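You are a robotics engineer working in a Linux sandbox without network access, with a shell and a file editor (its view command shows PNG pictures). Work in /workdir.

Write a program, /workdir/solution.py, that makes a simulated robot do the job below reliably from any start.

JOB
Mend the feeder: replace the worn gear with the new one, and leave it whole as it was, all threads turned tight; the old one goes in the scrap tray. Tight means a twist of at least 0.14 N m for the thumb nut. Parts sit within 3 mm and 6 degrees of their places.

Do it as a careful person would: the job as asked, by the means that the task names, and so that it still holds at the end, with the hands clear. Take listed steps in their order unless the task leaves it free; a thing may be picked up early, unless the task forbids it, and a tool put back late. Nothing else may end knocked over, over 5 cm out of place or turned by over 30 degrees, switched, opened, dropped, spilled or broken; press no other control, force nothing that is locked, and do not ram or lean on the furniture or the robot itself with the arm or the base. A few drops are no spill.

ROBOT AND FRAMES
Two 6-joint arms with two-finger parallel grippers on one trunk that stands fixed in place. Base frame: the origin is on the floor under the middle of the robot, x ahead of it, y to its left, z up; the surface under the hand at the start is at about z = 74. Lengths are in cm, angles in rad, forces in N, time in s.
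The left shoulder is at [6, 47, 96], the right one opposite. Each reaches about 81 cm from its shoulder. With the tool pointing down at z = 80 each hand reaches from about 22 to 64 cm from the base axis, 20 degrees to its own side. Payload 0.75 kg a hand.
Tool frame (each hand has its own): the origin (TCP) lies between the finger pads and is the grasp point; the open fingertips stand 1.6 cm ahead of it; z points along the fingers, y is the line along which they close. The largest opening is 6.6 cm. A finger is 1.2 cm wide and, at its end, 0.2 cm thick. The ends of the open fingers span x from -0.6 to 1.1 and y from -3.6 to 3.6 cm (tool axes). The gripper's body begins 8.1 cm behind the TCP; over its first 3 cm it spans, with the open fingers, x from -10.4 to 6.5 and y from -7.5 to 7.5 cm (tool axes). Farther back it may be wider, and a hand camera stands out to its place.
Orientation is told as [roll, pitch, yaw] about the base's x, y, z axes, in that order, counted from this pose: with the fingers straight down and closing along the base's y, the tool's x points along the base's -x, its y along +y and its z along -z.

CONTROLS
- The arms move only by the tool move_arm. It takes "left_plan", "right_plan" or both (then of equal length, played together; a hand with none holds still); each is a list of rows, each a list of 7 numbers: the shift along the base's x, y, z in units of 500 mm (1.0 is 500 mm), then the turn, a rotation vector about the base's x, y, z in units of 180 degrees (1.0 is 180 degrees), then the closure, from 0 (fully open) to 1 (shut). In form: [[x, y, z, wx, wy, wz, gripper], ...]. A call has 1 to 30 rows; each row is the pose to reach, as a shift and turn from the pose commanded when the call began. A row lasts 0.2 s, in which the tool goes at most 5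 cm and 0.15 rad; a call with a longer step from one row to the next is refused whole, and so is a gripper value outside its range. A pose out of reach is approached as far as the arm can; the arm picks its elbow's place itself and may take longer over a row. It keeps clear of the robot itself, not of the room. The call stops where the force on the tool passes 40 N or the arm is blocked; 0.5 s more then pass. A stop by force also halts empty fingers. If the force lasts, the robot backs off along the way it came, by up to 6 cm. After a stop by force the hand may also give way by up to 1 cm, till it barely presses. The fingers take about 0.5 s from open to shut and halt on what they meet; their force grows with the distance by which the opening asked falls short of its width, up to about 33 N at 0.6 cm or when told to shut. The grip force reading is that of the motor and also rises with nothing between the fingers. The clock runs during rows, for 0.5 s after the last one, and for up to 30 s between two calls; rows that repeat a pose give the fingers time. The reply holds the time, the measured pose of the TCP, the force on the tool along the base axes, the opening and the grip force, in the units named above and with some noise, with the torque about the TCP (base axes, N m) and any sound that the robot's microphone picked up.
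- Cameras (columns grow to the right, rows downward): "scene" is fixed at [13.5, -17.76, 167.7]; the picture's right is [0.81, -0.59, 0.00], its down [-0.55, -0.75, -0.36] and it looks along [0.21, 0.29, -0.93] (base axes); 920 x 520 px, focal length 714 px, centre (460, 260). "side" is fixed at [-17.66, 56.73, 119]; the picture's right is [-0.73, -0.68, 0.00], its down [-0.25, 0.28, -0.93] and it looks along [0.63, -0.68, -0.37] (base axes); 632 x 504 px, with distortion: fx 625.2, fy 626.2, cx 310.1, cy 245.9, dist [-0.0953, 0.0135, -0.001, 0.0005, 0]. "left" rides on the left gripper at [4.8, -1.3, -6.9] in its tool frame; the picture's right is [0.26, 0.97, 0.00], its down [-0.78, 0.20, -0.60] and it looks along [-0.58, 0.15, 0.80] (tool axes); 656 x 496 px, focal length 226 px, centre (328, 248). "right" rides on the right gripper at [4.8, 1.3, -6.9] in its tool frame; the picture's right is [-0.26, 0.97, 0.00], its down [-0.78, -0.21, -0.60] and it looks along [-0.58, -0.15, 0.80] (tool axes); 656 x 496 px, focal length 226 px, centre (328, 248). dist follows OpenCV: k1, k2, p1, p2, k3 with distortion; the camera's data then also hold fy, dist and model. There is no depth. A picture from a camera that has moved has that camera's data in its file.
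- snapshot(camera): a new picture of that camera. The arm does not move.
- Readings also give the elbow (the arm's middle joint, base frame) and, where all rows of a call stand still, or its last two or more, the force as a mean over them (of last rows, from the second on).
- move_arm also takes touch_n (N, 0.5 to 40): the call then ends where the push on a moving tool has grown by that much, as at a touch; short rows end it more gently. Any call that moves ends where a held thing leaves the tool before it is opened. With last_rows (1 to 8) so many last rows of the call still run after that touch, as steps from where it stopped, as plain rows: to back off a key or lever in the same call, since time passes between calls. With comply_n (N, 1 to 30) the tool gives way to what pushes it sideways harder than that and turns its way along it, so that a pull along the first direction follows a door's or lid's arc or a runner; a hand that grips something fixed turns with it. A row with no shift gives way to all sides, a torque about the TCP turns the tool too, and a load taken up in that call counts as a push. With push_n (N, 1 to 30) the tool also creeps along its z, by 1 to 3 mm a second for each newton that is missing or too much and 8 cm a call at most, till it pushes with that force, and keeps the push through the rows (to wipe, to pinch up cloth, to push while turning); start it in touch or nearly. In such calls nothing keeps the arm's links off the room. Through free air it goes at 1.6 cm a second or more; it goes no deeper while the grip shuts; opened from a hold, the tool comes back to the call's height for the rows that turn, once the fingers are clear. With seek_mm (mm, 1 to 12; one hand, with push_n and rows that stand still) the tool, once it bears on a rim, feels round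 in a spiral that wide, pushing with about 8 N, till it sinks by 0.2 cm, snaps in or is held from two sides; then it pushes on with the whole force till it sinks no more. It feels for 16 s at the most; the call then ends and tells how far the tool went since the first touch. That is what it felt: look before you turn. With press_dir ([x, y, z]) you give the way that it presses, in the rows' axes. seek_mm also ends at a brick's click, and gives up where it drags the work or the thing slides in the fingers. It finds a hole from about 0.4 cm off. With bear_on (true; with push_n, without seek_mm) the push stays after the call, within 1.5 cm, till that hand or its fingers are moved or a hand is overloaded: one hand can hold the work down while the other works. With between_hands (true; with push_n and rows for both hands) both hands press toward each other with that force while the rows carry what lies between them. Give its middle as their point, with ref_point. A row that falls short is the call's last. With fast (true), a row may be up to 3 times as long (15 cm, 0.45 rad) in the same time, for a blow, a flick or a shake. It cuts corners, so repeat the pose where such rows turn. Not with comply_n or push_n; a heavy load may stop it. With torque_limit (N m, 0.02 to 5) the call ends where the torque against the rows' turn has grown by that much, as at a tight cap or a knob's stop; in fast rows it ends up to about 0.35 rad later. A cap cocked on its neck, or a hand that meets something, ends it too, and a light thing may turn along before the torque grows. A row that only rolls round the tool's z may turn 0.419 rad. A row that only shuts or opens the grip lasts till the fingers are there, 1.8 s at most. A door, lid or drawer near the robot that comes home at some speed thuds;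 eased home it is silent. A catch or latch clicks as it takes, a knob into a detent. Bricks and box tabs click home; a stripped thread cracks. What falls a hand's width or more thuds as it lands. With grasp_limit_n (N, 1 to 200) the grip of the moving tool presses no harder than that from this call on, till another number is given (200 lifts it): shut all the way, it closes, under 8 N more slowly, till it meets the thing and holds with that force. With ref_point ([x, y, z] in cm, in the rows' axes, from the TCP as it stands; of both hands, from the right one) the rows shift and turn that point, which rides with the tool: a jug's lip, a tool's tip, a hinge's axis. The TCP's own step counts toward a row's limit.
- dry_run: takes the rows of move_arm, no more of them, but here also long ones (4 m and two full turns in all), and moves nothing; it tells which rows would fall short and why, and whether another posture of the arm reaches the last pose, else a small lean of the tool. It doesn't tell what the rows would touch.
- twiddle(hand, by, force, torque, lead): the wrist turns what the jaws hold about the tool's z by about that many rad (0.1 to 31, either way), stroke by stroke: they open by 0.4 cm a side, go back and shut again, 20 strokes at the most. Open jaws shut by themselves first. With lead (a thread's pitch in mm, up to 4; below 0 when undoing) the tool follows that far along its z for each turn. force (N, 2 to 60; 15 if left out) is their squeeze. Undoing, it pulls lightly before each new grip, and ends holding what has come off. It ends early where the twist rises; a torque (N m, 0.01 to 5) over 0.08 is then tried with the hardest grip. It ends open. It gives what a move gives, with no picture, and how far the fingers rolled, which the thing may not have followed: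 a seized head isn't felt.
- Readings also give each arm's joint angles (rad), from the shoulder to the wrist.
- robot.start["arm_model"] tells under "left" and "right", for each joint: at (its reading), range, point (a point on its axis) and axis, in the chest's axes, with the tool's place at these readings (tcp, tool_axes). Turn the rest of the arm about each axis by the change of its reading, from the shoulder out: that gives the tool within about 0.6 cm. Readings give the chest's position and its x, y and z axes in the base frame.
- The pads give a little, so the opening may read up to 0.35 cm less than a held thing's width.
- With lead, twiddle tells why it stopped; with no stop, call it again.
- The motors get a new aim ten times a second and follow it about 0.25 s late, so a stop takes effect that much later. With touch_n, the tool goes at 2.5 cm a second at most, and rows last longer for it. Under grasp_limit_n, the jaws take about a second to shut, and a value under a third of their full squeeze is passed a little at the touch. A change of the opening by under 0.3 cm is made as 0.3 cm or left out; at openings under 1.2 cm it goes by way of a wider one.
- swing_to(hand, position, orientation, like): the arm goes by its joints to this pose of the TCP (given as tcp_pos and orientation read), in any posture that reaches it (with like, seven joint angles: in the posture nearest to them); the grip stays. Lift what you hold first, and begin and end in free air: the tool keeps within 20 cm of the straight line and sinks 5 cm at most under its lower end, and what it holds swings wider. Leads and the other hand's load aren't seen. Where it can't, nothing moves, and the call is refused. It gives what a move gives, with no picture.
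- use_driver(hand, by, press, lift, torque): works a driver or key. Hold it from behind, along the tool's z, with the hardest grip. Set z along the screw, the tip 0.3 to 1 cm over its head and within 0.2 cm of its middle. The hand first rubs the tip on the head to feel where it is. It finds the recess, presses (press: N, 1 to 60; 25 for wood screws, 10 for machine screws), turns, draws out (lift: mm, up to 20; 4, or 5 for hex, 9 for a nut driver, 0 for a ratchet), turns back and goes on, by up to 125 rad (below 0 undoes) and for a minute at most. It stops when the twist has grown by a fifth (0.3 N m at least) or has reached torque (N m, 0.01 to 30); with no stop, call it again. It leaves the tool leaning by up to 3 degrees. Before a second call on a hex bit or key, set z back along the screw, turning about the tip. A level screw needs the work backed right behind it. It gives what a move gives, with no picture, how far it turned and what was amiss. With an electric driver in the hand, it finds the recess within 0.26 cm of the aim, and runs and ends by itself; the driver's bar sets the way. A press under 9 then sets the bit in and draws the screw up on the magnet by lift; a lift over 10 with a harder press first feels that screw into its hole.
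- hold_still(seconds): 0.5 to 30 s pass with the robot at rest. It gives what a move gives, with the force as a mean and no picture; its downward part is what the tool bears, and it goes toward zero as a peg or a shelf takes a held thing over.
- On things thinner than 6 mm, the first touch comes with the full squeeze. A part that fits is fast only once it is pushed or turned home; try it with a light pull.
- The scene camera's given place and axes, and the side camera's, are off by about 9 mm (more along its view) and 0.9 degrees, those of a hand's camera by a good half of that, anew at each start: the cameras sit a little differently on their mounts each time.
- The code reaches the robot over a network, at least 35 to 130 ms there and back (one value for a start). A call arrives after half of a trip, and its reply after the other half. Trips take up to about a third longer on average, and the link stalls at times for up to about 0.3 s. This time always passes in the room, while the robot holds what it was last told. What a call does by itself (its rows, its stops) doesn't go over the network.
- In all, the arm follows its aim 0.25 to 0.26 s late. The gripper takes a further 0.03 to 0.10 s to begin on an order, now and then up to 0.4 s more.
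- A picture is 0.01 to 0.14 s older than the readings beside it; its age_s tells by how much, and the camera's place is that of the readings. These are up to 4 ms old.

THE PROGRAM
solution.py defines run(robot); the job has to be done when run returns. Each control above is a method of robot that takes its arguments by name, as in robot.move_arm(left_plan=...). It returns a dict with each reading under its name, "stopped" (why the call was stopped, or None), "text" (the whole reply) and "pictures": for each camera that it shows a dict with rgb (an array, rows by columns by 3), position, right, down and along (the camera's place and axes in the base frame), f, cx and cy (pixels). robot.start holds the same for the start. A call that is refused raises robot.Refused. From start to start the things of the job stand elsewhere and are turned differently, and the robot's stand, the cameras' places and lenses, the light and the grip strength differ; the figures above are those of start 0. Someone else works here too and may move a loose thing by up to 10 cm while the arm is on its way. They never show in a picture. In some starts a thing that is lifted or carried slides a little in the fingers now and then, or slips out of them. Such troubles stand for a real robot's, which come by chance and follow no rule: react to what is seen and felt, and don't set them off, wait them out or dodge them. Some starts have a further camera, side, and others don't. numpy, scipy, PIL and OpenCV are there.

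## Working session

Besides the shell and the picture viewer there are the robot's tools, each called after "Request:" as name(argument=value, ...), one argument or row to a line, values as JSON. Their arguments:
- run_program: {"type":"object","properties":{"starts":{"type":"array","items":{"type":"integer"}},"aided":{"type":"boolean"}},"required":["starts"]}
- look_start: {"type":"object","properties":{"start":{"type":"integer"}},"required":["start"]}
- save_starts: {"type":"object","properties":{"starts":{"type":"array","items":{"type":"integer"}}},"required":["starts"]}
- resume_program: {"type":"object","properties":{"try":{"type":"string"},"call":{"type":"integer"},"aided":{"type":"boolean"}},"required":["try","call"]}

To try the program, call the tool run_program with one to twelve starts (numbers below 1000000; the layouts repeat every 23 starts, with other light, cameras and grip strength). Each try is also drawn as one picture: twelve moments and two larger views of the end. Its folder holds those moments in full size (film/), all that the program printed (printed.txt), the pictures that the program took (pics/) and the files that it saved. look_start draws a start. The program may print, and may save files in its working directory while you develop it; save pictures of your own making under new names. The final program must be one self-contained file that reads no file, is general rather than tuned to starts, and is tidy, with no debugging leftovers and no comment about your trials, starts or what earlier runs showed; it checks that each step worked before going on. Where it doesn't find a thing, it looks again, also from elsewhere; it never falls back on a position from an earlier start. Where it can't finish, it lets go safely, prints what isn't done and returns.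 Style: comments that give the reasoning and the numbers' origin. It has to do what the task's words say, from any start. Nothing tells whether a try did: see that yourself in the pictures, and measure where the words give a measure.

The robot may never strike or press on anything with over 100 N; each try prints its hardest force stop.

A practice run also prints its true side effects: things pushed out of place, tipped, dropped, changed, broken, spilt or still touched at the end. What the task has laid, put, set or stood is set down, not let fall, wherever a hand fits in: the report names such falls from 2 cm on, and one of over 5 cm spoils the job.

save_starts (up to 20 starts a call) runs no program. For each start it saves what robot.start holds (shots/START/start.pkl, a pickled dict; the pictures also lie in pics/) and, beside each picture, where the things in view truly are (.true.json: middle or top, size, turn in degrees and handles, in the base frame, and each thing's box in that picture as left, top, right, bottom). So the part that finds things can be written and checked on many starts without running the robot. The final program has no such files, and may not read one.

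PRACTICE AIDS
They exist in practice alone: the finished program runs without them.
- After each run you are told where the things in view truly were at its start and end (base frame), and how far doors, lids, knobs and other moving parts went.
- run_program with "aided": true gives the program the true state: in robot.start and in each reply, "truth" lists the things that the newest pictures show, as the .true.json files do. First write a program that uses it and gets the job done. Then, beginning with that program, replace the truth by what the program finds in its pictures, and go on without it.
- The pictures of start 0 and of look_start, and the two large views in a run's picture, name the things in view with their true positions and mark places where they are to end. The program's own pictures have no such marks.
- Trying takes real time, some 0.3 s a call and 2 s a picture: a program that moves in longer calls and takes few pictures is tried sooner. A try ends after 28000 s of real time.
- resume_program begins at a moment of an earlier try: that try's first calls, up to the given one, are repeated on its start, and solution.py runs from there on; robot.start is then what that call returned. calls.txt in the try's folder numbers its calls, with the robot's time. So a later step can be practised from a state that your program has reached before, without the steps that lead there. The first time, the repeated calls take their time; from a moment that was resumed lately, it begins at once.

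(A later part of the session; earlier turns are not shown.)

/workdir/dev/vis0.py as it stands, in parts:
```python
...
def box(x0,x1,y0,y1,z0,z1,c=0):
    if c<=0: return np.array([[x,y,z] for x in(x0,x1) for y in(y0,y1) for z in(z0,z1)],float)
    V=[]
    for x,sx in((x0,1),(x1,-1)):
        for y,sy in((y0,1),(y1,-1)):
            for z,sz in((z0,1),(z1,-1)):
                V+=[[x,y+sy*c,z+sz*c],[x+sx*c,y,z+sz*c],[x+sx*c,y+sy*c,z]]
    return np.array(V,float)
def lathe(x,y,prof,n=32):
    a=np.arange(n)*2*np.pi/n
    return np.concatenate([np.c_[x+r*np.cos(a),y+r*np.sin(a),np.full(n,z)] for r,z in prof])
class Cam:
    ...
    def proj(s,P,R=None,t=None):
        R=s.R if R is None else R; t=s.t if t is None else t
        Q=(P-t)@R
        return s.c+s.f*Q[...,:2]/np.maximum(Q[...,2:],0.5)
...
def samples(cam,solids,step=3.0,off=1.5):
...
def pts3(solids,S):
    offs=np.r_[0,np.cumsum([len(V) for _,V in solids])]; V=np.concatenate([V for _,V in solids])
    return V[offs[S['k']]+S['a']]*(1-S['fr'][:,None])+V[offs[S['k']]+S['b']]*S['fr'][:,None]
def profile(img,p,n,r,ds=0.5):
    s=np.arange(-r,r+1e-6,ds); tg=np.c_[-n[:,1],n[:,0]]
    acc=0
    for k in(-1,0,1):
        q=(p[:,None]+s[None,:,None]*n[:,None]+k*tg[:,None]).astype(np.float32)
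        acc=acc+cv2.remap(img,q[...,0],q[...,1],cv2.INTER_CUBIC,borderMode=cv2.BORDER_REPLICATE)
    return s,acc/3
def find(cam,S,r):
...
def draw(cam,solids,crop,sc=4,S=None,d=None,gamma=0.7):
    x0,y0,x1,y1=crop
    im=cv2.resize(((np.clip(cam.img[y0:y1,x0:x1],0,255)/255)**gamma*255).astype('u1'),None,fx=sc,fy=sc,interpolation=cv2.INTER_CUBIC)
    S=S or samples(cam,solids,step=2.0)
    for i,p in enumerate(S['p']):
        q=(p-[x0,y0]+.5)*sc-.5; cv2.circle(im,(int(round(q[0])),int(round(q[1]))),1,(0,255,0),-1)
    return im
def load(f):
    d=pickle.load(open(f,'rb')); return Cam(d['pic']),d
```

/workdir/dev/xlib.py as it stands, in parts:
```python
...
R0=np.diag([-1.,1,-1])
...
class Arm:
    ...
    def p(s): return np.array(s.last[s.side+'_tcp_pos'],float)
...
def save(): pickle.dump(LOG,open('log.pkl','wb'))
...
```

```bash
cd /workdir; cat >> dev/vis0.py <<'E'
def classes(img):
    r,g,b=[cv2.GaussianBlur(img[...,i],(0,0),0.8) for i in range(3)]
    s=r+g+b+20
    ramp=lambda v,a,c: np.clip((v-a)/(c-a),0,1)
    return dict(yellow=ramp((g-b)/s,0.03,0.10)*ramp(g/(r+1),0.55,0.68),
                red=ramp((r-g)/s,0.08,0.2)*ramp(g/(r+1),0.66,0.52),
                blue=ramp((b-r)/s,0.17,0.28))
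def labels(cam,solids,shape=None):
    lab=np.full(cam.img.shape[:2],255,np.uint8)
    for k in sorted(range(len(solids)),key=lambda k:solids[k][1][:,2].max()):
        h=cv2.convexHull(cam.proj(solids[k][1]).astype(np.float32))
        cv2.fillConvexPoly(lab,np.round(h*16).astype(np.int32),k,shift=4)
    return lab
def coarse(cam,solids,reach=45):
    C=classes(cam.img); lab=labels(cam,solids); ys,xs=np.nonzero(lab<255)
    c=np.array([xs.mean(),ys.mean()]); x0,x1,y0,y1=xs.min()-12,xs.max()+12,ys.min()-12,ys.max()+12
    T=np.zeros(lab.shape+(3,),np.float32)
    for i,m in enumerate(C):
        M=np.isin(lab,[k for k,(mm,_) in enumerate(solids) if mm==m]).astype(np.float32)
        T[...,i]=M-cv2.GaussianBlur(M,(0,0),6)
    I=np.dstack(list(C.values())); pad=200; I=cv2.copyMakeBorder(I,pad,pad,pad,pad,cv2.BORDER_CONSTANT)
    I=I[y0-reach+pad:y1+reach+pad,x0-reach+pad:x1+reach+pad]
    best=(-1e9,)
    for ang in(-6,-3,0,3,6):
        for sc in(0.92,1,1.08):
            A=cv2.getRotationMatrix2D(tuple(c),ang,sc); A[:,2]-=[x0,y0]
            t=cv2.warpAffine(T,A,(x1-x0,y1-y0)); r=cv2.matchTemplate(I,t,cv2.TM_CCORR)/sc**2
            j=np.unravel_index(r.argmax(),r.shape)
            if r[j]>best[0]: best=(r[j],A,np.array(j[::-1])-reach+[x0,y0])
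    V=np.concatenate([V for _,V in solids]); uv=cam.proj(V)@best[1][:,:2].T+best[1][:,2]+best[2]
    R,t=cam.R.copy(),cam.t.copy()
    from scipy.optimize import least_squares
    V=V[::5];uv=uv[::5]
    x=least_squares(lambda x:np.r_[(cam.proj(V,Rot.from_rotvec(x[:3]).as_matrix()@R,t+x[3:])-uv).ravel()/len(V)**.5,x[:3]/.06,x[3:]/1.0],np.zeros(6)).x
    cam.R=Rot.from_rotvec(x[:3]).as_matrix()@R; cam.t=t+x[3:]
    return best[0]/(T*(T>0)).sum()
def dark(cam):
    return cam.img.max(2)<0
def refine(cam,solids,radii=(6,4,3,2,1.5,1.5),skip=('fluted',)):
    for r in radii:
        S=samples(cam,solids); P=pts3(solids,S); d,g=find(cam,S,r)
        w0=(g>0)*~np.isin(S['mi'],skip)*1.0
        q=S['p']+d[:,None]*S['n']
        for it in range(4):
            def res(x): return ((cam.proj(P,Rot.from_rotvec(x[:3]).as_matrix()@cam.R,cam.t+x[3:])-q)*S['n']).sum(1)
            e=res(np.zeros(6)); J=np.array([(res(np.eye(6)[i]*1e-4)-e)/1e-4 for i in range(6)]).T
            w=w0/(1+(e/(0.35*r))**2)
            H=J.T@(w[:,None]*J)+np.diag([100]*3+[.5]*3)
            x=-np.linalg.solve(H,J.T@(w*e))
            cam.R=Rot.from_rotvec(x[:3]).as_matrix()@cam.R; cam.t=cam.t+x[3:]
    return S,e,w0
E
cat > dev/model0.py <<'E'
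from vis0 import *
PAR=dict(px0=-2.3,px1=2.3,py=4.2,pz0=4.5,pz1=5.0,pc=0.08,bx=3.0,by=3.0,bz=1.9,bc=0.2,tx=1.1,ty=5.4,tz=0.35,mx=2.1,my=2.1,mz=3.4,
  wr=1.5,wz=10.0,wc=0.15,wf=1.6,wz0=8.4,wz1=9.4,nr=1.08,nz0=8.4,nz1=9.4,qr=0.6,lx=-4.8,ly0=2.1,ly1=2.6,lz0=5.3,lz1=5.8,cx=1.7,cy=4.2,cz0=7.2)
def model(p,state='whole'):
    S=[('blue',box(-p['bx'],p['bx'],-p['by'],p['by'],0,p['bz'],p['bc'])),
       ('blue',box(-p['tx'],p['tx'],-p['ty'],p['ty'],0,p['tz'])),
       ('motor',box(-p['mx'],p['mx'],-p['my'],p['my'],p['bz'],p['pz0'],0.2)),
       ('red',box(p['px0'],p['px1'],-p['py'],p['py'],p['pz0'],p['pz1'],p['pc'])),
       ('red',lathe(0,3.3,[(p['qr'],5),(p['qr'],7.19)])),('red',lathe(0,-3.3,[(p['qr'],5),(p['qr'],7.19)])),
       ('black',box(p['lx'],1.5,p['ly0'],p['ly1'],p['lz0'],p['lz1'])),
       ('fluted',lathe(0,0,[(1.05,5),(1.05,6),(0.8,7)])),
       ('yellow',box(-p['cx'],p['cx'],-p['cy'],p['cy'],p['cz0'],8.0)),
       ('fluted',lathe(0,0,[(p['wf'],p['wz0']),(p['wf'],p['wz1'])])),
       ('white',lathe(0,0,[(p['wr'],9.4),(p['wr'],p['wz']-p['wc']),(p['wr']-p['wc'],p['wz'])])),
       ('fluted',lathe(0,-3.3,[(p['nr'],p['nz0']),(p['nr'],p['nz1'])]))]
    return S
E
cat > dev/t2.py <<'E'
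import sys,glob; sys.path.insert(0,'dev')
from model0 import *
from PIL import Image
C={0:(41,5),2:(41,15),7:(46,-5),13:(41,-5)}
cams=[]
M=model(PAR)
for s in C:
    for f in sorted(glob.glob(f'runs/004_start{s}/x_[rs]*.pkl'))+(sorted(glob.glob('runs/003_start0/x_a[1-4].pkl')) if s==0 else []):
        cam,d=load(f); cam.t-=[*C[s],74]; cam.R0=cam.R.copy(); cam.t0=cam.t.copy(); cam.f_=f; cam.d=d
        sc=coarse(cam,M); S,e,w=refine(cam,M)
        print(f[5:],round(sc,2),len(e),np.round(np.mean(np.abs(e[w>0])<0.7),2),np.degrees(Rot.from_matrix(cam.R@cam.R0.T).as_rotvec()).round(1),(cam.t-cam.t0).round(2))
        cams.append(cam)
pickle.dump(cams,open('/tmp/cams.pkl','wb'))
def sheet(cams,M,out,cols=3,sc=3,h=100):
    ims=[]
    for cam in cams:
        c=cam.proj(np.array([0,0,5.])).astype(int); c=np.clip(c,h,[656-h,496-h])
        ims.append(draw(cam,M,(c[0]-h,c[1]-h,c[0]+h,c[1]+h),sc))
    while len(ims)%cols: ims.append(ims[0]*0)
    Image.fromarray(np.vstack([np.hstack(ims[i:i+cols]) for i in range(0,len(ims),cols)])).save(out)
sheet([cams[i] for i in(0,3,6,8,9,10)],M,'v/m.png')
E
python3 dev/t2.py
```

```text
004_start0/x_r0.pkl 0.61 374 0.79 [-1.3  1.  -1.9] [ 0.08  0.23 -0.03]
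004_start0/x_r1.pkl 0.64 356 0.84 [-1.5  1.7 -2.1] [0.07 0.39 0.1 ]
004_start0/x_r2.pkl 0.65 377 0.74 [-1.1 -0.3 -1.9] [-0.58  0.29  0.08]
004_start0/x_r3.pkl 0.63 369 0.85 [-1.1  1.7 -2. ] [-0.27  0.22  0.27]
004_start0/x_r4.pkl 0.53 383 0.84 [-1.1  2.4 -2. ] [-0.11  0.1   0.21]
004_start0/x_r5.pkl 0.51 392 0.81 [-0.9  1.3 -2.2] [-0.44 -0.11  0.17]
004_start0/x_r6.pkl 0.6 346 0.76 [-0.8  0.7 -2.2] [-0.52 -0.26  0.12]
004_start0/x_s0.pkl 0.58 368 0.76 [-0.9  1.7 -1.7] [-0.3   0.12  0.34]
004_start0/x_s1.pkl 0.52 493 0.59 [-0.2  1.  -2.7] [-0.47  0.51  0.01]
004_start0/x_s2.pkl 0.61 396 0.75 [-0.9 -0.2 -1.8] [-0.1   0.4  -0.13]
004_start0/x_s3.pkl 0.55 399 0.59 [ 0.9  2.2 -1.5] [-0.39 -0.22 -0.14]
003_start0/x_a1.pkl 0.65 345 0.65 [-1.1  0.5 -1.8] [-0.51  0.15  0.29]
003_start0/x_a2.pkl 0.6 407 0.7 [-0.9  0.7 -1.9] [-0.43  0.14  0.26]
003_start0/x_a3.pkl 0.59 358 0.76 [-1.   1.9 -1.7] [-0.23  0.11  0.43]
003_start0/x_a4.pkl 0.53 504 0.62 [-0.6 -0.1 -2.8] [-0.49  0.59 -0.26]
004_start2/x_r0.pkl 0.61 370 0.77 [-0.7  0.8 -0.9] [-0.09  0.44  0.2 ]
004_start2/x_r1.pkl 0.62 343 0.79 [-1.2 -0.7 -1. ] [-0.76  0.4   0.16]
004_start2/x_r2.pkl 0.66 369 0.71 [-1.2  0.1 -1.2] [-0.79  0.1   0.28]
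004_start2/x_r3.pkl 0.61 375 0.73 [-1.4  0.3 -1.2] [-0.72 -0.19  0.38]
004_start2/x_r4.pkl 0.55 371 0.82 [-1.6  2.  -1.2] [-0.11 -0.44  0.46]
004_start2/x_r5.pkl 0.55 398 0.81 [-1.5  0.7 -1.4] [-0.16 -0.64  0.37]
004_start2/x_r6.pkl 0.66 380 0.8 [-1.5 -0.2 -1.3] [-0.01 -0.63  0.34]
004_start2/x_s0.pkl 0.61 351 0.84 [-1.5  0.6 -1.4] [-0.7  -0.16  0.46]
004_start2/x_s1.pkl 0.51 491 0.59 [-1.1  1.9 -2. ] [-0.81 -0.    0.43]
004_start2/x_s2.pkl 0.52 383 0.81 [-0.7 -0.4 -1.1] [-0.7   0.37  0.02]
004_start2/x_s3.pkl 0.56 374 0.68 [-1.1  3.  -0.8] [-0.25 -0.83  0.55]
004_start7/x_r0.pkl 0.56 376 0.87 [-0.2  2.9  1.2] [-0.33 -1.    0.49]
004_start7/x_r1.pkl 0.58 367 0.86 [-0.8  3.6  1.2] [ 0.08 -1.15  0.61]
004_start7/x_r2.pkl 0.64 322 0.87 [-0.7  3.8  1.6] [ 0.46 -1.43  0.75]
004_start7/x_r3.pkl 0.66 305 0.67 [-0.9  1.6  1.5] [ 0.28 -1.39  0.73]
004_start7/x_r4.pkl 0.65 332 0.57 [-0.7  1.3  1.4] [ 0.49 -1.16  0.76]
004_start7/x_r5.pkl 0.58 328 0.88 [-0.8  3.1  1.3] [ 1.17 -0.79  0.71]
004_start7/x_r6.pkl 0.47 411 0.57 [-0.5  1.1  0.5] [ 0.58 -0.49  0.61]
004_start7/x_s0.pkl 0.56 365 0.86 [-1.4  2.4  0.6] [ 0.53 -1.18  0.76]
004_start7/x_s1.pkl 0.42 559 0.69 [-2.7  1.4 -1.9] [ 0.73 -0.95  0.4 ]
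004_start7/x_s2.pkl 0.58 412 0.67 [-1.6  4.2  0.1] [ 0.25 -1.17  0.82]
004_start7/x_s3.pkl 0.46 405 0.67 [-0.9  2.2  0.6] [ 0.91 -1.03  0.53]
004_start13/x_r0.pkl 0.57 359 0.84 [-2.5 -6.   2.7] [-0.33  0.88  0.42]
004_start13/x_r1.pkl 0.53 378 0.81 [-2.3 -5.3  2.6] [-0.2   1.06  0.12]
004_start13/x_r2.pkl 0.58 350 0.81 [-2.5 -4.6  2.4] [-0.22  1.19 -0.09]
004_start13/x_r3.pkl 0.63 376 0.74 [-2.  -3.1  2.5] [-0.1   1.12  0.01]
004_start13/x_r4.pkl 0.6 369 0.74 [-2.1 -3.   2.4] [-0.3   1.03  0.12]
004_start13/x_r5.pkl 0.56 376 0.87 [-2.4 -3.6  2.2] [-0.59  0.96  0.22]
004_start13/x_r6.pkl 0.44 371 0.8 [-2.7 -4.5  2.2] [-0.87  0.76  0.39]
004_start13/x_s0.pkl 0.55 360 0.81 [-1.6 -5.5  3.8] [-0.83  0.97 -0.09]
004_start13/x_s1.pkl 0.44 463 0.71 [-0.6 -5.1  5.7] [-1.11  1.16  0.1 ]
004_start13/x_s2.pkl 0.58 359 0.63 [-2.2 -5.7  2.7] [-0.35  1.45  0.12]
004_start13/x_s3.pkl 0.52 405 0.65 [-1.3 -4.5  5.3] [-1.03  0.68  0.15]
```

View /workdir/v/m.png

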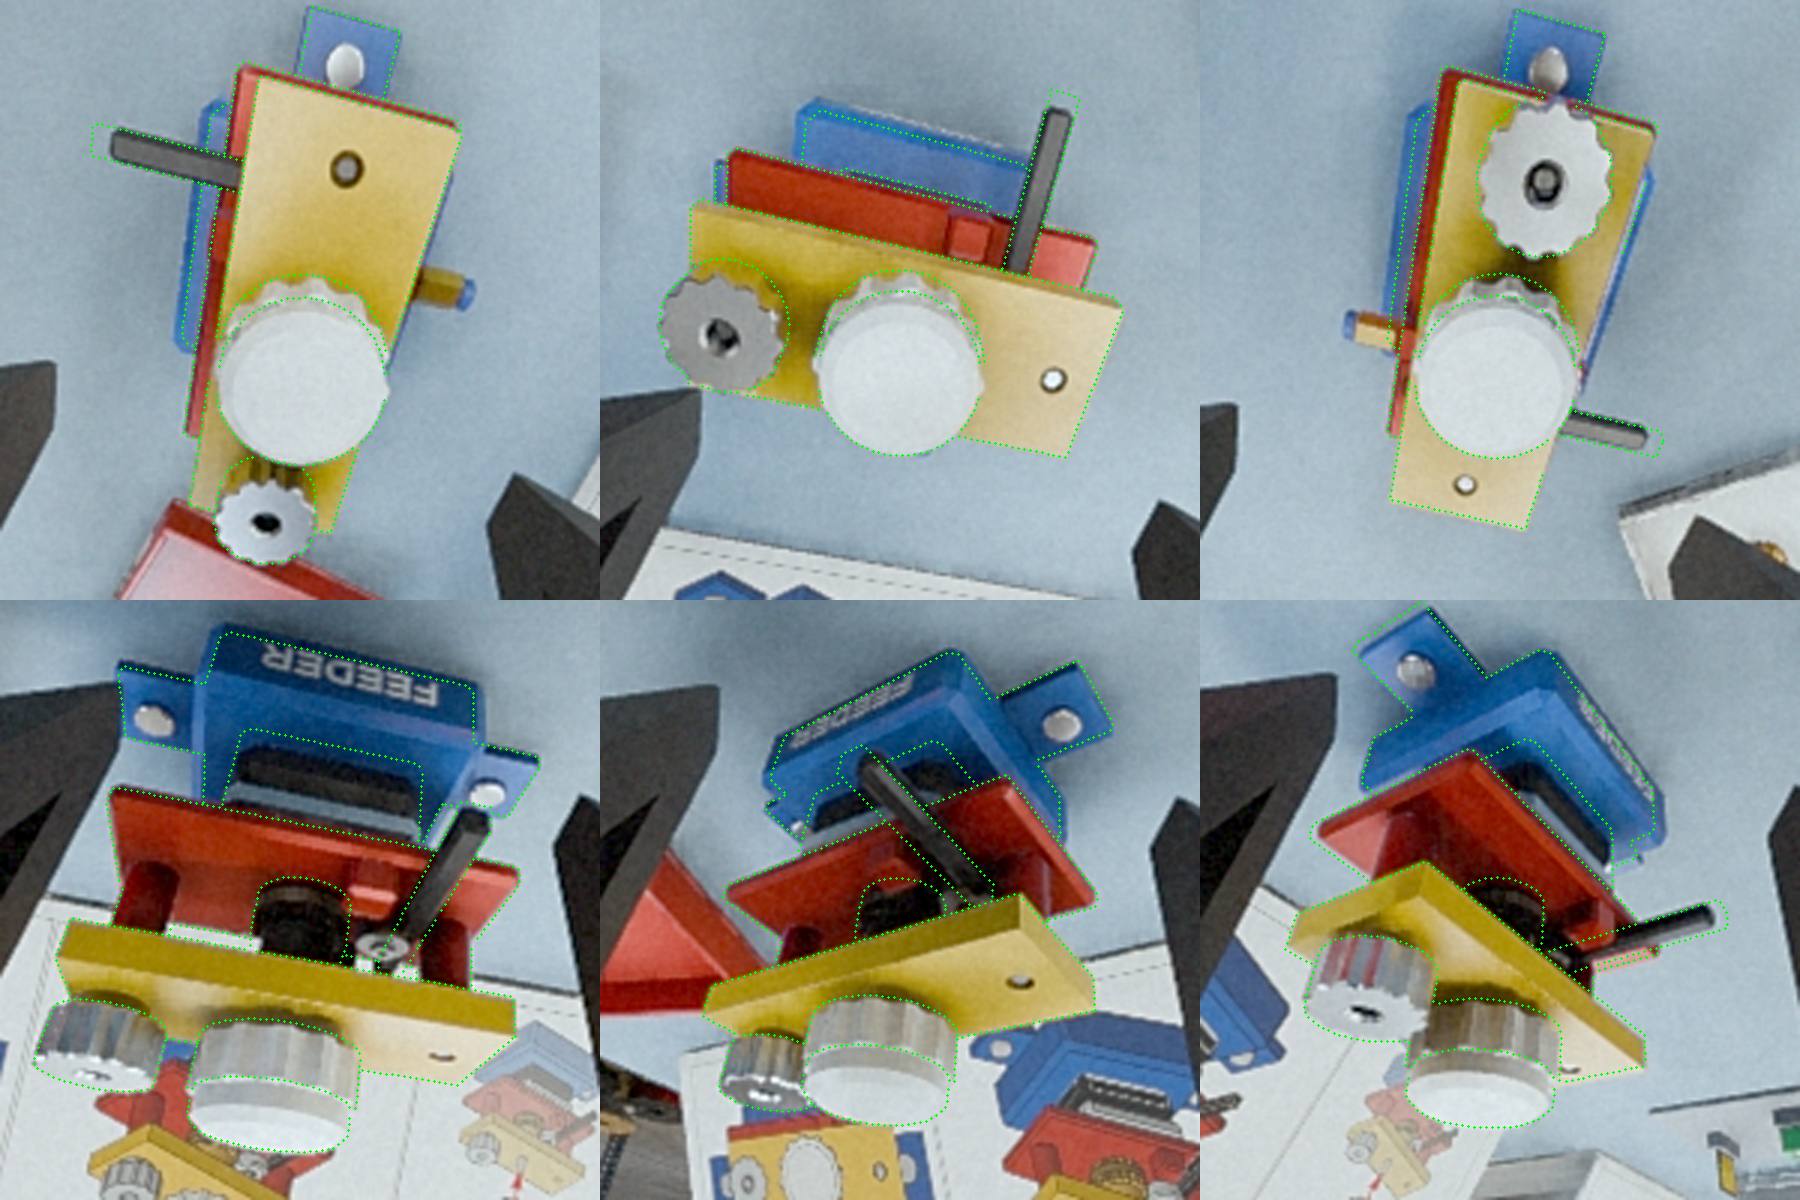

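```bash
cd /workdir; cat > dev/ba.py <<'E'
from vis0 import *
from PIL import Image
def sheet(cams,Ms,out,cols=3,sc=3,h=100,centre=(0,0,5.)):
    ims=[]
    for i,cam in enumerate(cams):
        M=Ms(cam) if callable(Ms) else Ms
        c=cam.proj(np.array(centre)).astype(int); c=np.clip(c,h,[656-h,496-h])
        ims.append(draw(cam,M,(c[0]-h,c[1]-h,c[0]+h,c[1]+h),sc))
    while len(ims)%cols: ims.append(ims[0]*0)
    Image.fromarray(np.vstack([np.hstack(ims[i:i+cols]) for i in range(0,len(ims),cols)])).save(out)
def bundle(cams,model,par,free,radii=(4,3,2,2,1.5,1.5),skip=('fluted',)):
    par=dict(par)
    for r in radii:
        H=np.eye(len(free))*1.0; g=np.zeros(len(free)); st=[]; allE=[]
        cache={}
        for cam in cams:
            key=getattr(cam,'state','whole')
            if key not in cache: cache[key]=(model(par,key),[model({**par,k:par[k]+1e-3},key) for k in free])
            M,Md=cache[key]
            S=samples(cam,M); P=pts3(M,S); d,gr=find(cam,S,r); q=S['p']+d[:,None]*S['n']
            def res(x,P=P): return ((cam.proj(P,Rot.from_rotvec(x[:3]).as_matrix()@cam.R,cam.t+x[3:])-q)*S['n']).sum(1)
            e=res(np.zeros(6)); J=np.array([(res(np.eye(6)[i]*1e-4)-e)/1e-4 for i in range(6)]).T
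            K=np.array([(res(np.zeros(6),pts3(m,S))-e)/1e-3 for m in Md]).T
            w=(gr>0)*~np.isin(S['mi'],skip)/(1+(e/(0.4*r))**2)
            A=J.T@(w[:,None]*J)+np.diag([100]*3+[.5]*3); B=J.T@(w[:,None]*K); a=J.T@(w*e)
            Ai=np.linalg.inv(A); H+=K.T@(w[:,None]*K)-B.T@Ai@B; g+=K.T@(w*e)-B.T@Ai@a
            st.append((Ai,B,a)); allE.append(e[w>0])
        dp=-np.linalg.solve(H,g)*1.3
        for k,v in zip(free,dp): par[k]+=v
        for cam,(Ai,B,a) in zip(cams,st):
            x=-Ai@(a+B@dp); cam.R=Rot.from_rotvec(x[:3]).as_matrix()@cam.R; cam.t=cam.t+x[3:]
        e=np.concatenate(allE); print(r,'med',np.median(np.abs(e)).round(3),'in',np.mean(np.abs(e)<.7).round(3))
    print({k:round(float(par[k]),3) for k in free})
    return par
E
cat > dev/t3.py <<'E'
import sys,glob; sys.path.insert(0,'dev')
from model0 import *
from ba import *
cams=pickle.load(open('/tmp/cams.pkl','rb'))
par=dict(PAR); par.update(bx=3.2,by=3.2,bz=2.0,lx=-4.45,px0=-2.2,px1=2.2,mx=1.9,my=2.0,ly0=2.1,ly1=2.55)
free=[k for k in par if k not in('cx','cy','cz0','wf','wz0','wz1','nr','nz0','nz1')]
par=bundle(cams,model,par,free,radii=(5,4,4,3,3,2,2,2,1.5,1.5,1.5),skip=('fluted','motor'))
pickle.dump((cams,par),open('/tmp/cams2.pkl','wb'))
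for cam in cams: print(cam.f_[5:],np.degrees(Rot.from_matrix(cam.R@cam.R0.T).as_rotvec()).round(1),(cam.t-cam.t0).round(2))
sheet([cams[i] for i in(0,3,8,23,34,47)],model(par),'v/m.png')
E
python3 dev/t3.py
```

```text
5 med 0.498 in 0.595
4 med 0.333 in 0.736
4 med 0.271 in 0.791
3 med 0.24 in 0.836
3 med 0.218 in 0.859
2 med 0.209 in 0.89
2 med 0.193 in 0.895
2 med 0.189 in 0.896
1.5 med 0.186 in 0.911
1.5 med 0.18 in 0.91
1.5 med 0.177 in 0.909
{'px0': -2.284, 'px1': 2.279, 'py': 4.18, 'pz0': 4.391, 'pz1': 4.98, 'pc': 0.128, 'bx': 3.207, 'by': 3.201, 'bz': 2.11, 'bc': 0.271, 'tx': 1.172, 'ty': 5.411, 'tz': 0.416, 'mx': 1.9, 'my': 2.0, 'mz': 3.4, 'wr': 1.507, 'wz': 10.053, 'wc': 0.295, 'qr': 0.56, 'lx': -4.49, 'ly0': 2.06, 'ly1': 2.639, 'lz0': 5.148, 'lz1': 5.507}
004_start0/x_r0.pkl [-1.2  1.  -2. ] [ 0.07  0.22 -0.09]
004_start0/x_r1.pkl [-1.2  1.1 -2.1] [-0.07  0.34  0.03]
004_start0/x_r2.pkl [-1.1  1.4 -2. ] [-0.14  0.31  0.13]
004_start0/x_r3.pkl [-0.9  1.6 -2. ] [-0.29  0.17  0.19]
004_start0/x_r4.pkl [-1.1  1.5 -2. ] [-0.34  0.11  0.13]
004_start0/x_r5.pkl [-1.1  1.2 -2. ] [-0.45 -0.05  0.09]
004_start0/x_r6.pkl [-1.2  1.1 -2. ] [-0.4  -0.17  0.03]
004_start0/x_s0.pkl [-1.1  0.9 -1.8] [-0.43  0.16  0.16]
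004_start0/x_s1.pkl [ 0.2  0.6 -1.4] [-0.42  0.17 -0.13]
004_start0/x_s2.pkl [-0.5  0.1 -1.3] [-0.16  0.26  0.01]
004_start0/x_s3.pkl [-0.5  1.6 -1.8] [-0.55 -0.04  0.03]
003_start0/x_a1.pkl [-1.3  1.3 -2. ] [-0.27  0.21  0.2 ]
003_start0/x_a2.pkl [-1.   1.2 -1.9] [-0.3   0.16  0.2 ]
003_start0/x_a3.pkl [-1.   0.7 -1.8] [-0.44  0.11  0.19]
003_start0/x_a4.pkl [ 0.2  0.6 -1.3] [-0.47  0.15 -0.1 ]
004_start2/x_r0.pkl [-0.7  0.6 -1. ] [-0.14  0.46  0.14]
004_start2/x_r1.pkl [-0.9  0.9 -1.1] [-0.36  0.36  0.2 ]
004_start2/x_r2.pkl [-1.2  1.2 -1. ] [-0.49  0.09  0.28]
004_start2/x_r3.pkl [-1.5  1.1 -1. ] [-0.51 -0.17  0.34]
004_start2/x_r4.pkl [-1.7  0.9 -1.1] [-0.39 -0.42  0.35]
004_start2/x_r5.pkl [-1.7  0.4 -1.2] [-0.21 -0.58  0.3 ]
004_start2/x_r6.pkl [-1.7  0.1 -1.2] [ 0.07 -0.59  0.29]
004_start2/x_s0.pkl [-1.4  0.3 -1. ] [-0.73 -0.26  0.35]
004_start2/x_s1.pkl [-0.9  0.5 -1. ] [-0.82 -0.27  0.08]
004_start2/x_s2.pkl [-0.6  0.  -0.8] [-0.67  0.28  0.11]
004_start2/x_s3.pkl [-1.3  0.9 -1.1] [-0.5  -0.73  0.22]
004_start7/x_r0.pkl [-0.3  3.2  1.1] [-0.26 -0.97  0.43]
004_start7/x_r1.pkl [-0.7  3.4  1.2] [ 0.05 -1.19  0.57]
004_start7/x_r2.pkl [-0.7  3.3  1.4] [ 0.35 -1.39  0.69]
004_start7/x_r3.pkl [-0.9  3.5  1.4] [ 0.79 -1.36  0.76]
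004_start7/x_r4.pkl [-1.1  3.1  1.4] [ 1.03 -1.05  0.74]
004_start7/x_r5.pkl [-0.9  2.8  1.4] [ 1.12 -0.8   0.67]
004_start7/x_r6.pkl [-0.7  2.7  1.5] [ 1.09 -0.43  0.55]
004_start7/x_s0.pkl [-1.3  2.9  0.8] [ 0.68 -1.23  0.78]
004_start7/x_s1.pkl [-2.   2.2 -0.7] [ 0.69 -1.31  0.6 ]
004_start7/x_s2.pkl [-1.4  3.4  0.3] [ 0.14 -1.25  0.71]
004_start7/x_s3.pkl [-1.3  2.5  0.3] [ 0.92 -0.93  0.64]
004_start13/x_r0.pkl [-2.6 -5.6  2.6] [-0.24  0.9   0.36]
004_start13/x_r1.pkl [-2.3 -5.3  2.5] [-0.2   1.06  0.05]
004_start13/x_r2.pkl [-2.4 -5.3  2.4] [-0.4   1.18 -0.14]
004_start13/x_r3.pkl [-2.2 -4.9  2.4] [-0.53  1.15 -0.15]
004_start13/x_r4.pkl [-2.2 -4.7  2.4] [-0.74  1.03 -0.03]
004_start13/x_r5.pkl [-2.5 -4.6  2.2] [-0.85  0.96  0.14]
004_start13/x_r6.pkl [-2.7 -4.7  2.3] [-0.92  0.74  0.35]
004_start13/x_s0.pkl [-1.7 -5.5  3.5] [-0.78  1.05 -0.13]
004_start13/x_s1.pkl [-0.7 -4.5  5.5] [-1.14  1.22  0.27]
004_start13/x_s2.pkl [-1.4 -5.8  3.3] [-0.56  1.36  0.33]
004_start13/x_s3.pkl [-1.6 -4.2  4.9] [-1.07  0.8   0.23]
```

View /workdir/v/m.png

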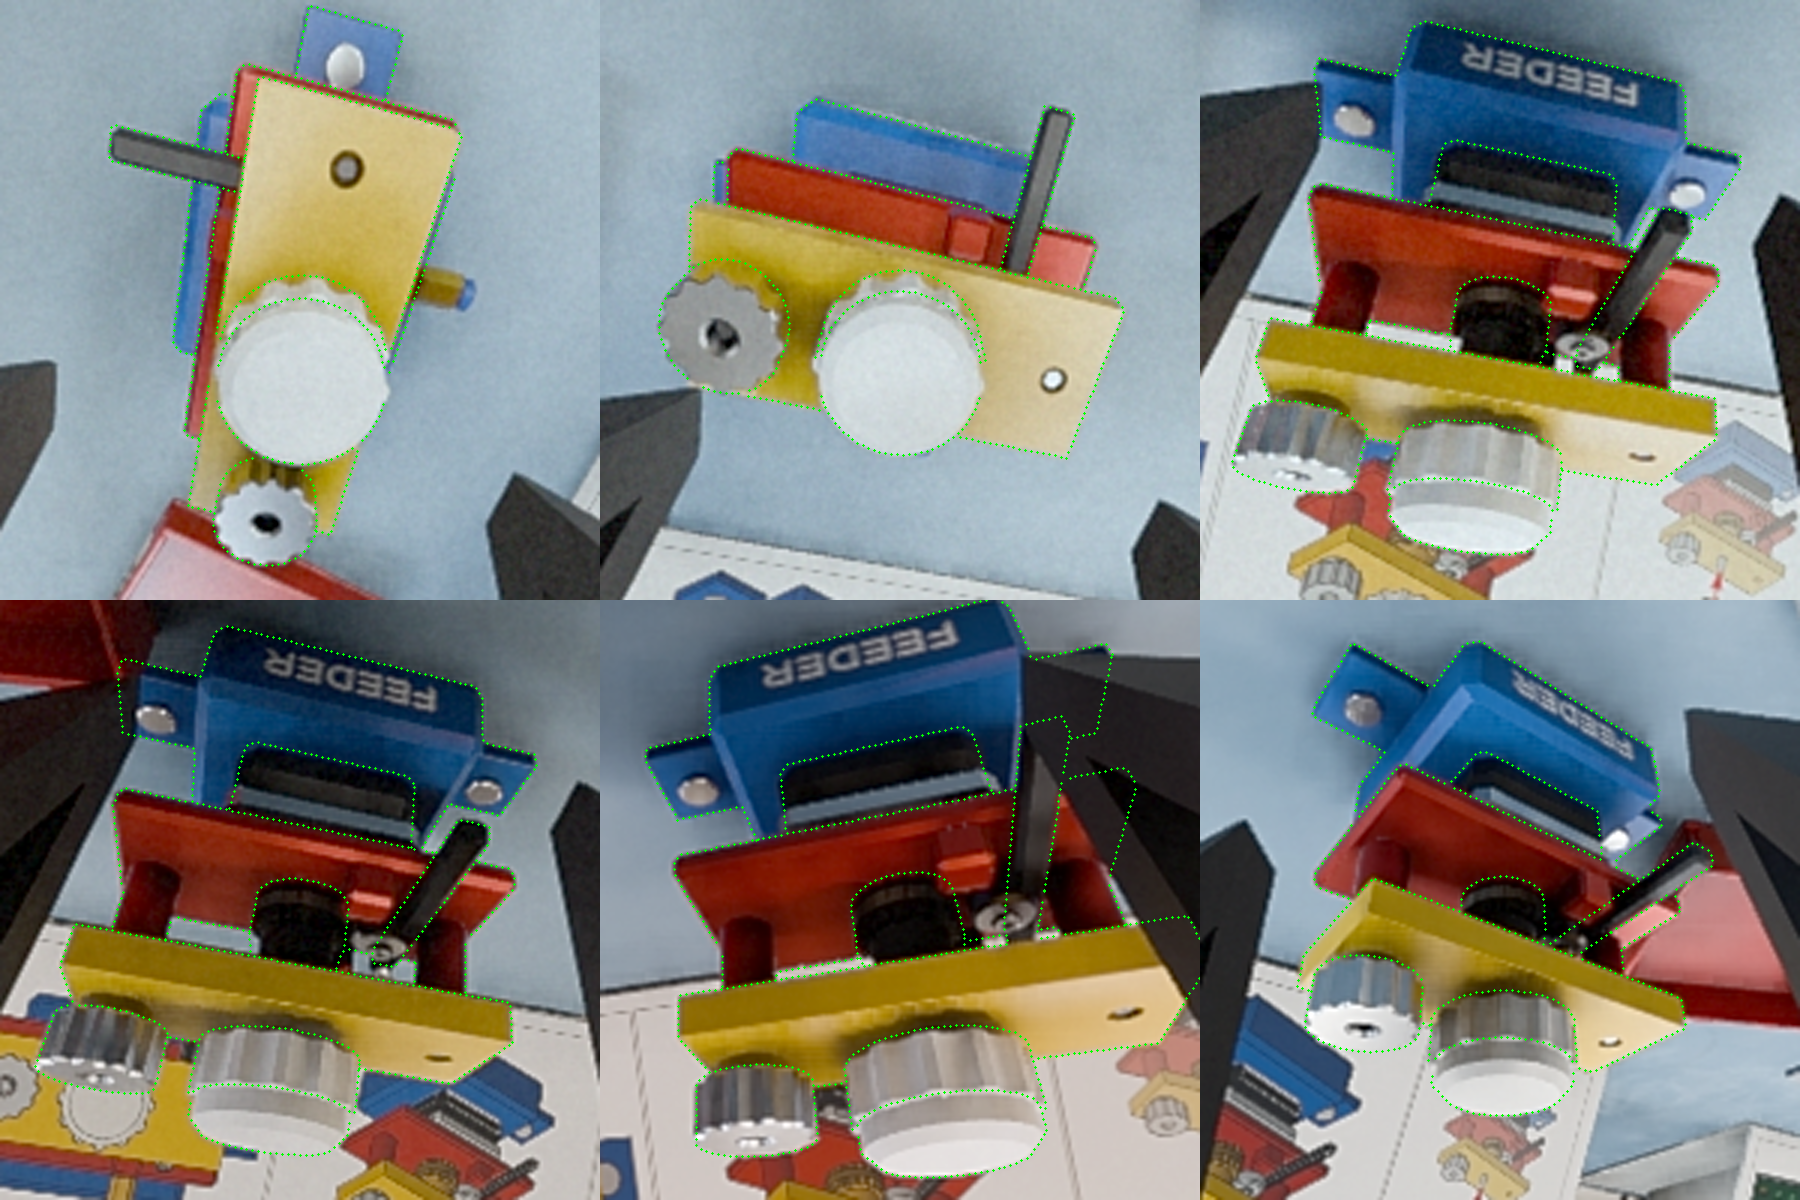

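```bash
cd /workdir; cat > dev/t4.py <<'E'
import sys,glob; sys.path.insert(0,'dev')
from vis0 import *
from xlib import ori2R
from scipy.optimize import least_squares
from PIL import Image
def nominal(side):
    sg=1 if side=='left' else -1
    R=np.array([[0.2562*sg,0.9666,0],[-0.7755,0.2055*sg,-0.597],[-0.577,0.153*sg,0.8023]]).T
    return Rot.from_matrix(R).as_matrix(),np.array([4.8,-1.3*sg,-6.9])
FP=dict(xa=-0.55,xb=0.55,y0=0.0,t=0.15,fx=-0.6,fy=0.0,ox=1.6,oy=1.3,nx=1.6,ny=0.0)
def finger(p,w,sg):
    h=w/2+p['y0']; z=-1.0
    V=np.array([[p['xa'],h,1.6],[p['xb'],h,1.6],[p['xb'],h+p['t'],1.6],[p['xa'],h+p['t'],1.6],
       [p['fx'],h+p['fy'],z],[p['nx'],h+p['ny'],z],[p['ox'],h+p['oy'],z],[p['fx'],h+p['oy'],z]])
    return V*[1,sg,1]
groups=[]
for s,side in((0,'left'),(2,'left'),(7,'right'),(13,'right')):
    G=[]
    for i in range(5):
        cam,d=load(f'runs/004_start{s}/x_f{i}.pkl'); cam.w=d['last'][side+'_width']; G.append(cam)
    groups.append((side,s,G))
for s in range(23):
    d=pickle.load(open(f'shots/{s}/start.pkl','rb'))
    for side in('left','right'):
        cam=Cam(d['pictures'][side]); cam.w=d[side+'_width']; groups.append((side,s,[cam]))
def fsamples(cam,p):
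    M=[('f',finger(p,cam.w,1)),('f',finger(p,cam.w,-1))]
    S=samples(cam,M,step=2.0); P=pts3(M,S); ok=P[:,2]>-0.6
    return M,{k:v[ok] for k,v in S.items()}
def ffind(cam,S,r):
    s,P=profile(cam.img,S['p'],S['n'],r+1.5); P=P.max(2)
    G=(P[:,3:]-P[:,:-3]); s=(s[3:]+s[:-3])/2
    pk=(G[:,1:-1]>=G[:,:-2])&(G[:,1:-1]>G[:,2:])
    sc=np.where(pk,np.minimum(G[:,1:-1],60)*np.exp(-0.5*(s[1:-1]/r)**2),0)
    j=sc.argmax(1)+1; i=np.arange(len(j)); g0,g1,g2=G[i,j-1],G[i,j],G[i,j+1]
    return s[j]+0.25*(g0-g2)/np.minimum(g0-2*g1+g2,-1e-3),np.where(sc.max(1)>20,g1,0)
X=[]
for side,s,G in groups:
    R,t=nominal(side); cam=G[0]; cam.R=R
    M=[('f',finger(FP,cam.w,1)),('f',finger(FP,cam.w,-1))]
    D=np.clip((75-cv2.GaussianBlur(cam.img.max(2),(0,0),1))/20,-1,1).astype(np.float32)
    best=(-1e9,)
    for dz in np.arange(-.8,.81,.2):
        cam.t=t+R[:,2]*dz; lab=(labels(cam,M)<255).astype(np.float32)
        T=(lab-cv2.GaussianBlur(lab,(0,0),4)); yy,xx=np.mgrid[:496,:656]
        tips=cam.proj(np.array([[0,3.3,1.6],[0,-3.3,1.6]]))
        T*=np.min([np.hypot(xx-a,yy-b) for a,b in tips],0)<40
        r=cv2.matchTemplate(D[100:330,150:510],T[130:300,180:480],cv2.TM_CCORR)/np.abs(T).sum(); j=np.unravel_index(r.argmax(),r.shape)
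        if r[j]>best[0]: best=(r[j],cam.t-(R[:,0]*(j[1]-30)+R[:,1]*(j[0]-30))*(9.6-dz)/cam.f)
    X.append(np.r_[0,0,0,best[1]-t])
p=dict(FP); free=['xa','xb','y0','t','fx','fy','ox','oy']
for r in(8,8,6,6,4,4,3,3,2,2,2,1.5,1.5,1.5):
    H=np.eye(len(free))*1.; g=np.zeros(len(free)); st=[]; EE=[]
    for (side,s,G),x0 in zip(groups,X):
        R,t=nominal(side); A=np.diag([1/.006**2]*3+[1/.3**2]*3)*0.5; a=A@x0; B=np.zeros((6,len(free)))
        for cam in G:
            cam.R=Rot.from_rotvec(x0[:3]).as_matrix()@R; cam.t=t+x0[3:]
            M,S=fsamples(cam,p); P=pts3(M,S); d,gr=ffind(cam,S,r); q=S['p']+d[:,None]*S['n']
            def res(x,P=P): return ((cam.proj(P,Rot.from_rotvec(x[:3]).as_matrix()@cam.R,cam.t+x[3:])-q)*S['n']).sum(1)
            e=res(np.zeros(6)); J=np.array([(res(np.eye(6)[i]*1e-4)-e)/1e-4 for i in range(6)]).T
            K=np.array([(res(np.zeros(6),pts3([('f',finger({**p,k:p[k]+1e-3},cam.w,sg)) for sg in(1,-1)],S))-e)/1e-3 for k in free]).T
            w=(gr>0)/(1+(e/(0.4*r))**2)
            A=A+J.T@(w[:,None]*J); B+=J.T@(w[:,None]*K); a=a+J.T@(w*e); H+=K.T@(w[:,None]*K); g+=K.T@(w*e); EE.append(e[w>0])
        Ai=np.linalg.inv(A); H-=B.T@Ai@B; g-=B.T@Ai@a; st.append((Ai,B,a))
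    dp=-np.linalg.solve(H,g)
    for k,v in zip(free,dp): p[k]+=v
    X=[x-Ai@(a+B@dp) for x,(Ai,B,a) in zip(X,st)]
    e=np.concatenate(EE); print(r,np.median(np.abs(e)).round(3),np.mean(np.abs(e)<.7).round(3),{k:round(float(p[k]),3) for k in free})
X=np.array(X); X[:,:3]=np.degrees(X[:,:3]); print(X[:4].round(2)); print(X[4:10].round(2)); print(X[4::2].mean(0).round(2),X[5::2].mean(0).round(2),X[4:].std(0).round(2))
pickle.dump((X,p),open('/tmp/fing.pkl','wb'))
ims=[draw(c,None,(220,170,440,290),4,S=fsamples(c,p)[1],gamma=.5) for c in (groups[0][2][0],groups[0][2][3],groups[2][2][0],groups[2][2][2])]
Image.fromarray(np.vstack([np.hstack(ims[:2]),np.hstack(ims[2:])])).save('v/m.png')
E
python3 dev/t4.py
```

```text
8 1.778 0.217 {'xa': -0.229, 'xb': 0.799, 'y0': 0.022, 't': -0.132, 'fx': -0.883, 'fy': 0.184, 'ox': 1.561, 'oy': 1.525}
8 2.073 0.152 {'xa': -0.076, 'xb': 0.895, 'y0': 0.271, 't': -0.268, 'fx': -0.934, 'fy': -0.016, 'ox': 1.631, 'oy': 0.542}
6 0.446 0.651 {'xa': -0.041, 'xb': 0.939, 'y0': 0.226, 't': -0.217, 'fx': -0.945, 'fy': 0.036, 'ox': 1.575, 'oy': 0.85}
6 0.179 0.901 {'xa': 0.019, 'xb': 1.007, 'y0': 0.197, 't': -0.186, 'fx': -0.91, 'fy': 0.076, 'ox': 1.579, 'oy': 1.019}
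4 0.145 0.933 {'xa': 0.051, 'xb': 1.04, 'y0': 0.189, 't': -0.18, 'fx': -0.878, 'fy': 0.078, 'ox': 1.585, 'oy': 1.073}
4 0.125 0.951 {'xa': 0.054, 'xb': 1.043, 'y0': 0.19, 't': -0.182, 'fx': -0.871, 'fy': 0.074, 'ox': 1.586, 'oy': 1.075}
3 0.121 0.966 {'xa': 0.043, 'xb': 1.032, 'y0': 0.187, 't': -0.18, 'fx': -0.872, 'fy': 0.07, 'ox': 1.57, 'oy': 1.086}
3 0.116 0.968 {'xa': 0.033, 'xb': 1.021, 'y0': 0.186, 't': -0.18, 'fx': -0.88, 'fy': 0.069, 'ox': 1.558, 'oy': 1.089}
2 0.114 0.977 {'xa': -0.006, 'xb': 0.983, 'y0': 0.182, 't': -0.176, 'fx': -0.915, 'fy': 0.069, 'ox': 1.514, 'oy': 1.105}
2 0.111 0.978 {'xa': -0.009, 'xb': 0.98, 'y0': 0.178, 't': -0.173, 'fx': -0.917, 'fy': 0.072, 'ox': 1.509, 'oy': 1.113}
2 0.109 0.976 {'xa': -0.023, 'xb': 0.966, 'y0': 0.177, 't': -0.172, 'fx': -0.929, 'fy': 0.071, 'ox': 1.494, 'oy': 1.117}
1.5 0.106 0.984 {'xa': -0.071, 'xb': 0.918, 'y0': 0.172, 't': -0.169, 'fx': -0.975, 'fy': 0.073, 'ox': 1.442, 'oy': 1.128}
1.5 0.104 0.986 {'xa': -0.078, 'xb': 0.911, 'y0': 0.17, 't': -0.167, 'fx': -0.981, 'fy': 0.075, 'ox': 1.435, 'oy': 1.132}
1.5 0.103 0.985 {'xa': -0.084, 'xb': 0.905, 'y0': 0.169, 't': -0.167, 'fx': -0.988, 'fy': 0.076, 'ox': 1.429, 'oy': 1.134}
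[[ 0.09 -0.02  0.09  0.25  0.08 -0.08]
 [ 0.3   0.31  0.1   0.61 -0.18 -0.21]
 [ 0.32 -0.07 -0.   -0.16 -0.57 -0.32]
 [-0.35 -0.19 -0.04  0.1   0.56 -0.49]]
[[-0.14 -0.   -0.03  0.23  0.03 -0.06]
 [ 0.13 -0.03  0.43 -0.38 -0.41  0.52]
 [ 0.17 -0.08  0.06 -0.38  0.3   0.47]
 [ 0.07  0.05  0.03 -0.2  -0.06  0.32]
 [ 0.07  0.13 -0.09  0.63 -0.24 -0.19]
 [ 0.14  0.2  -0.07  0.1   0.36 -0.15]]
[-0.01  0.02 -0.09  0.01  0.04  0.13] [-0.01 -0.    0.07  0.02 -0.05 -0.06] [0.23 0.17 0.3  0.44 0.29 0.38]
```

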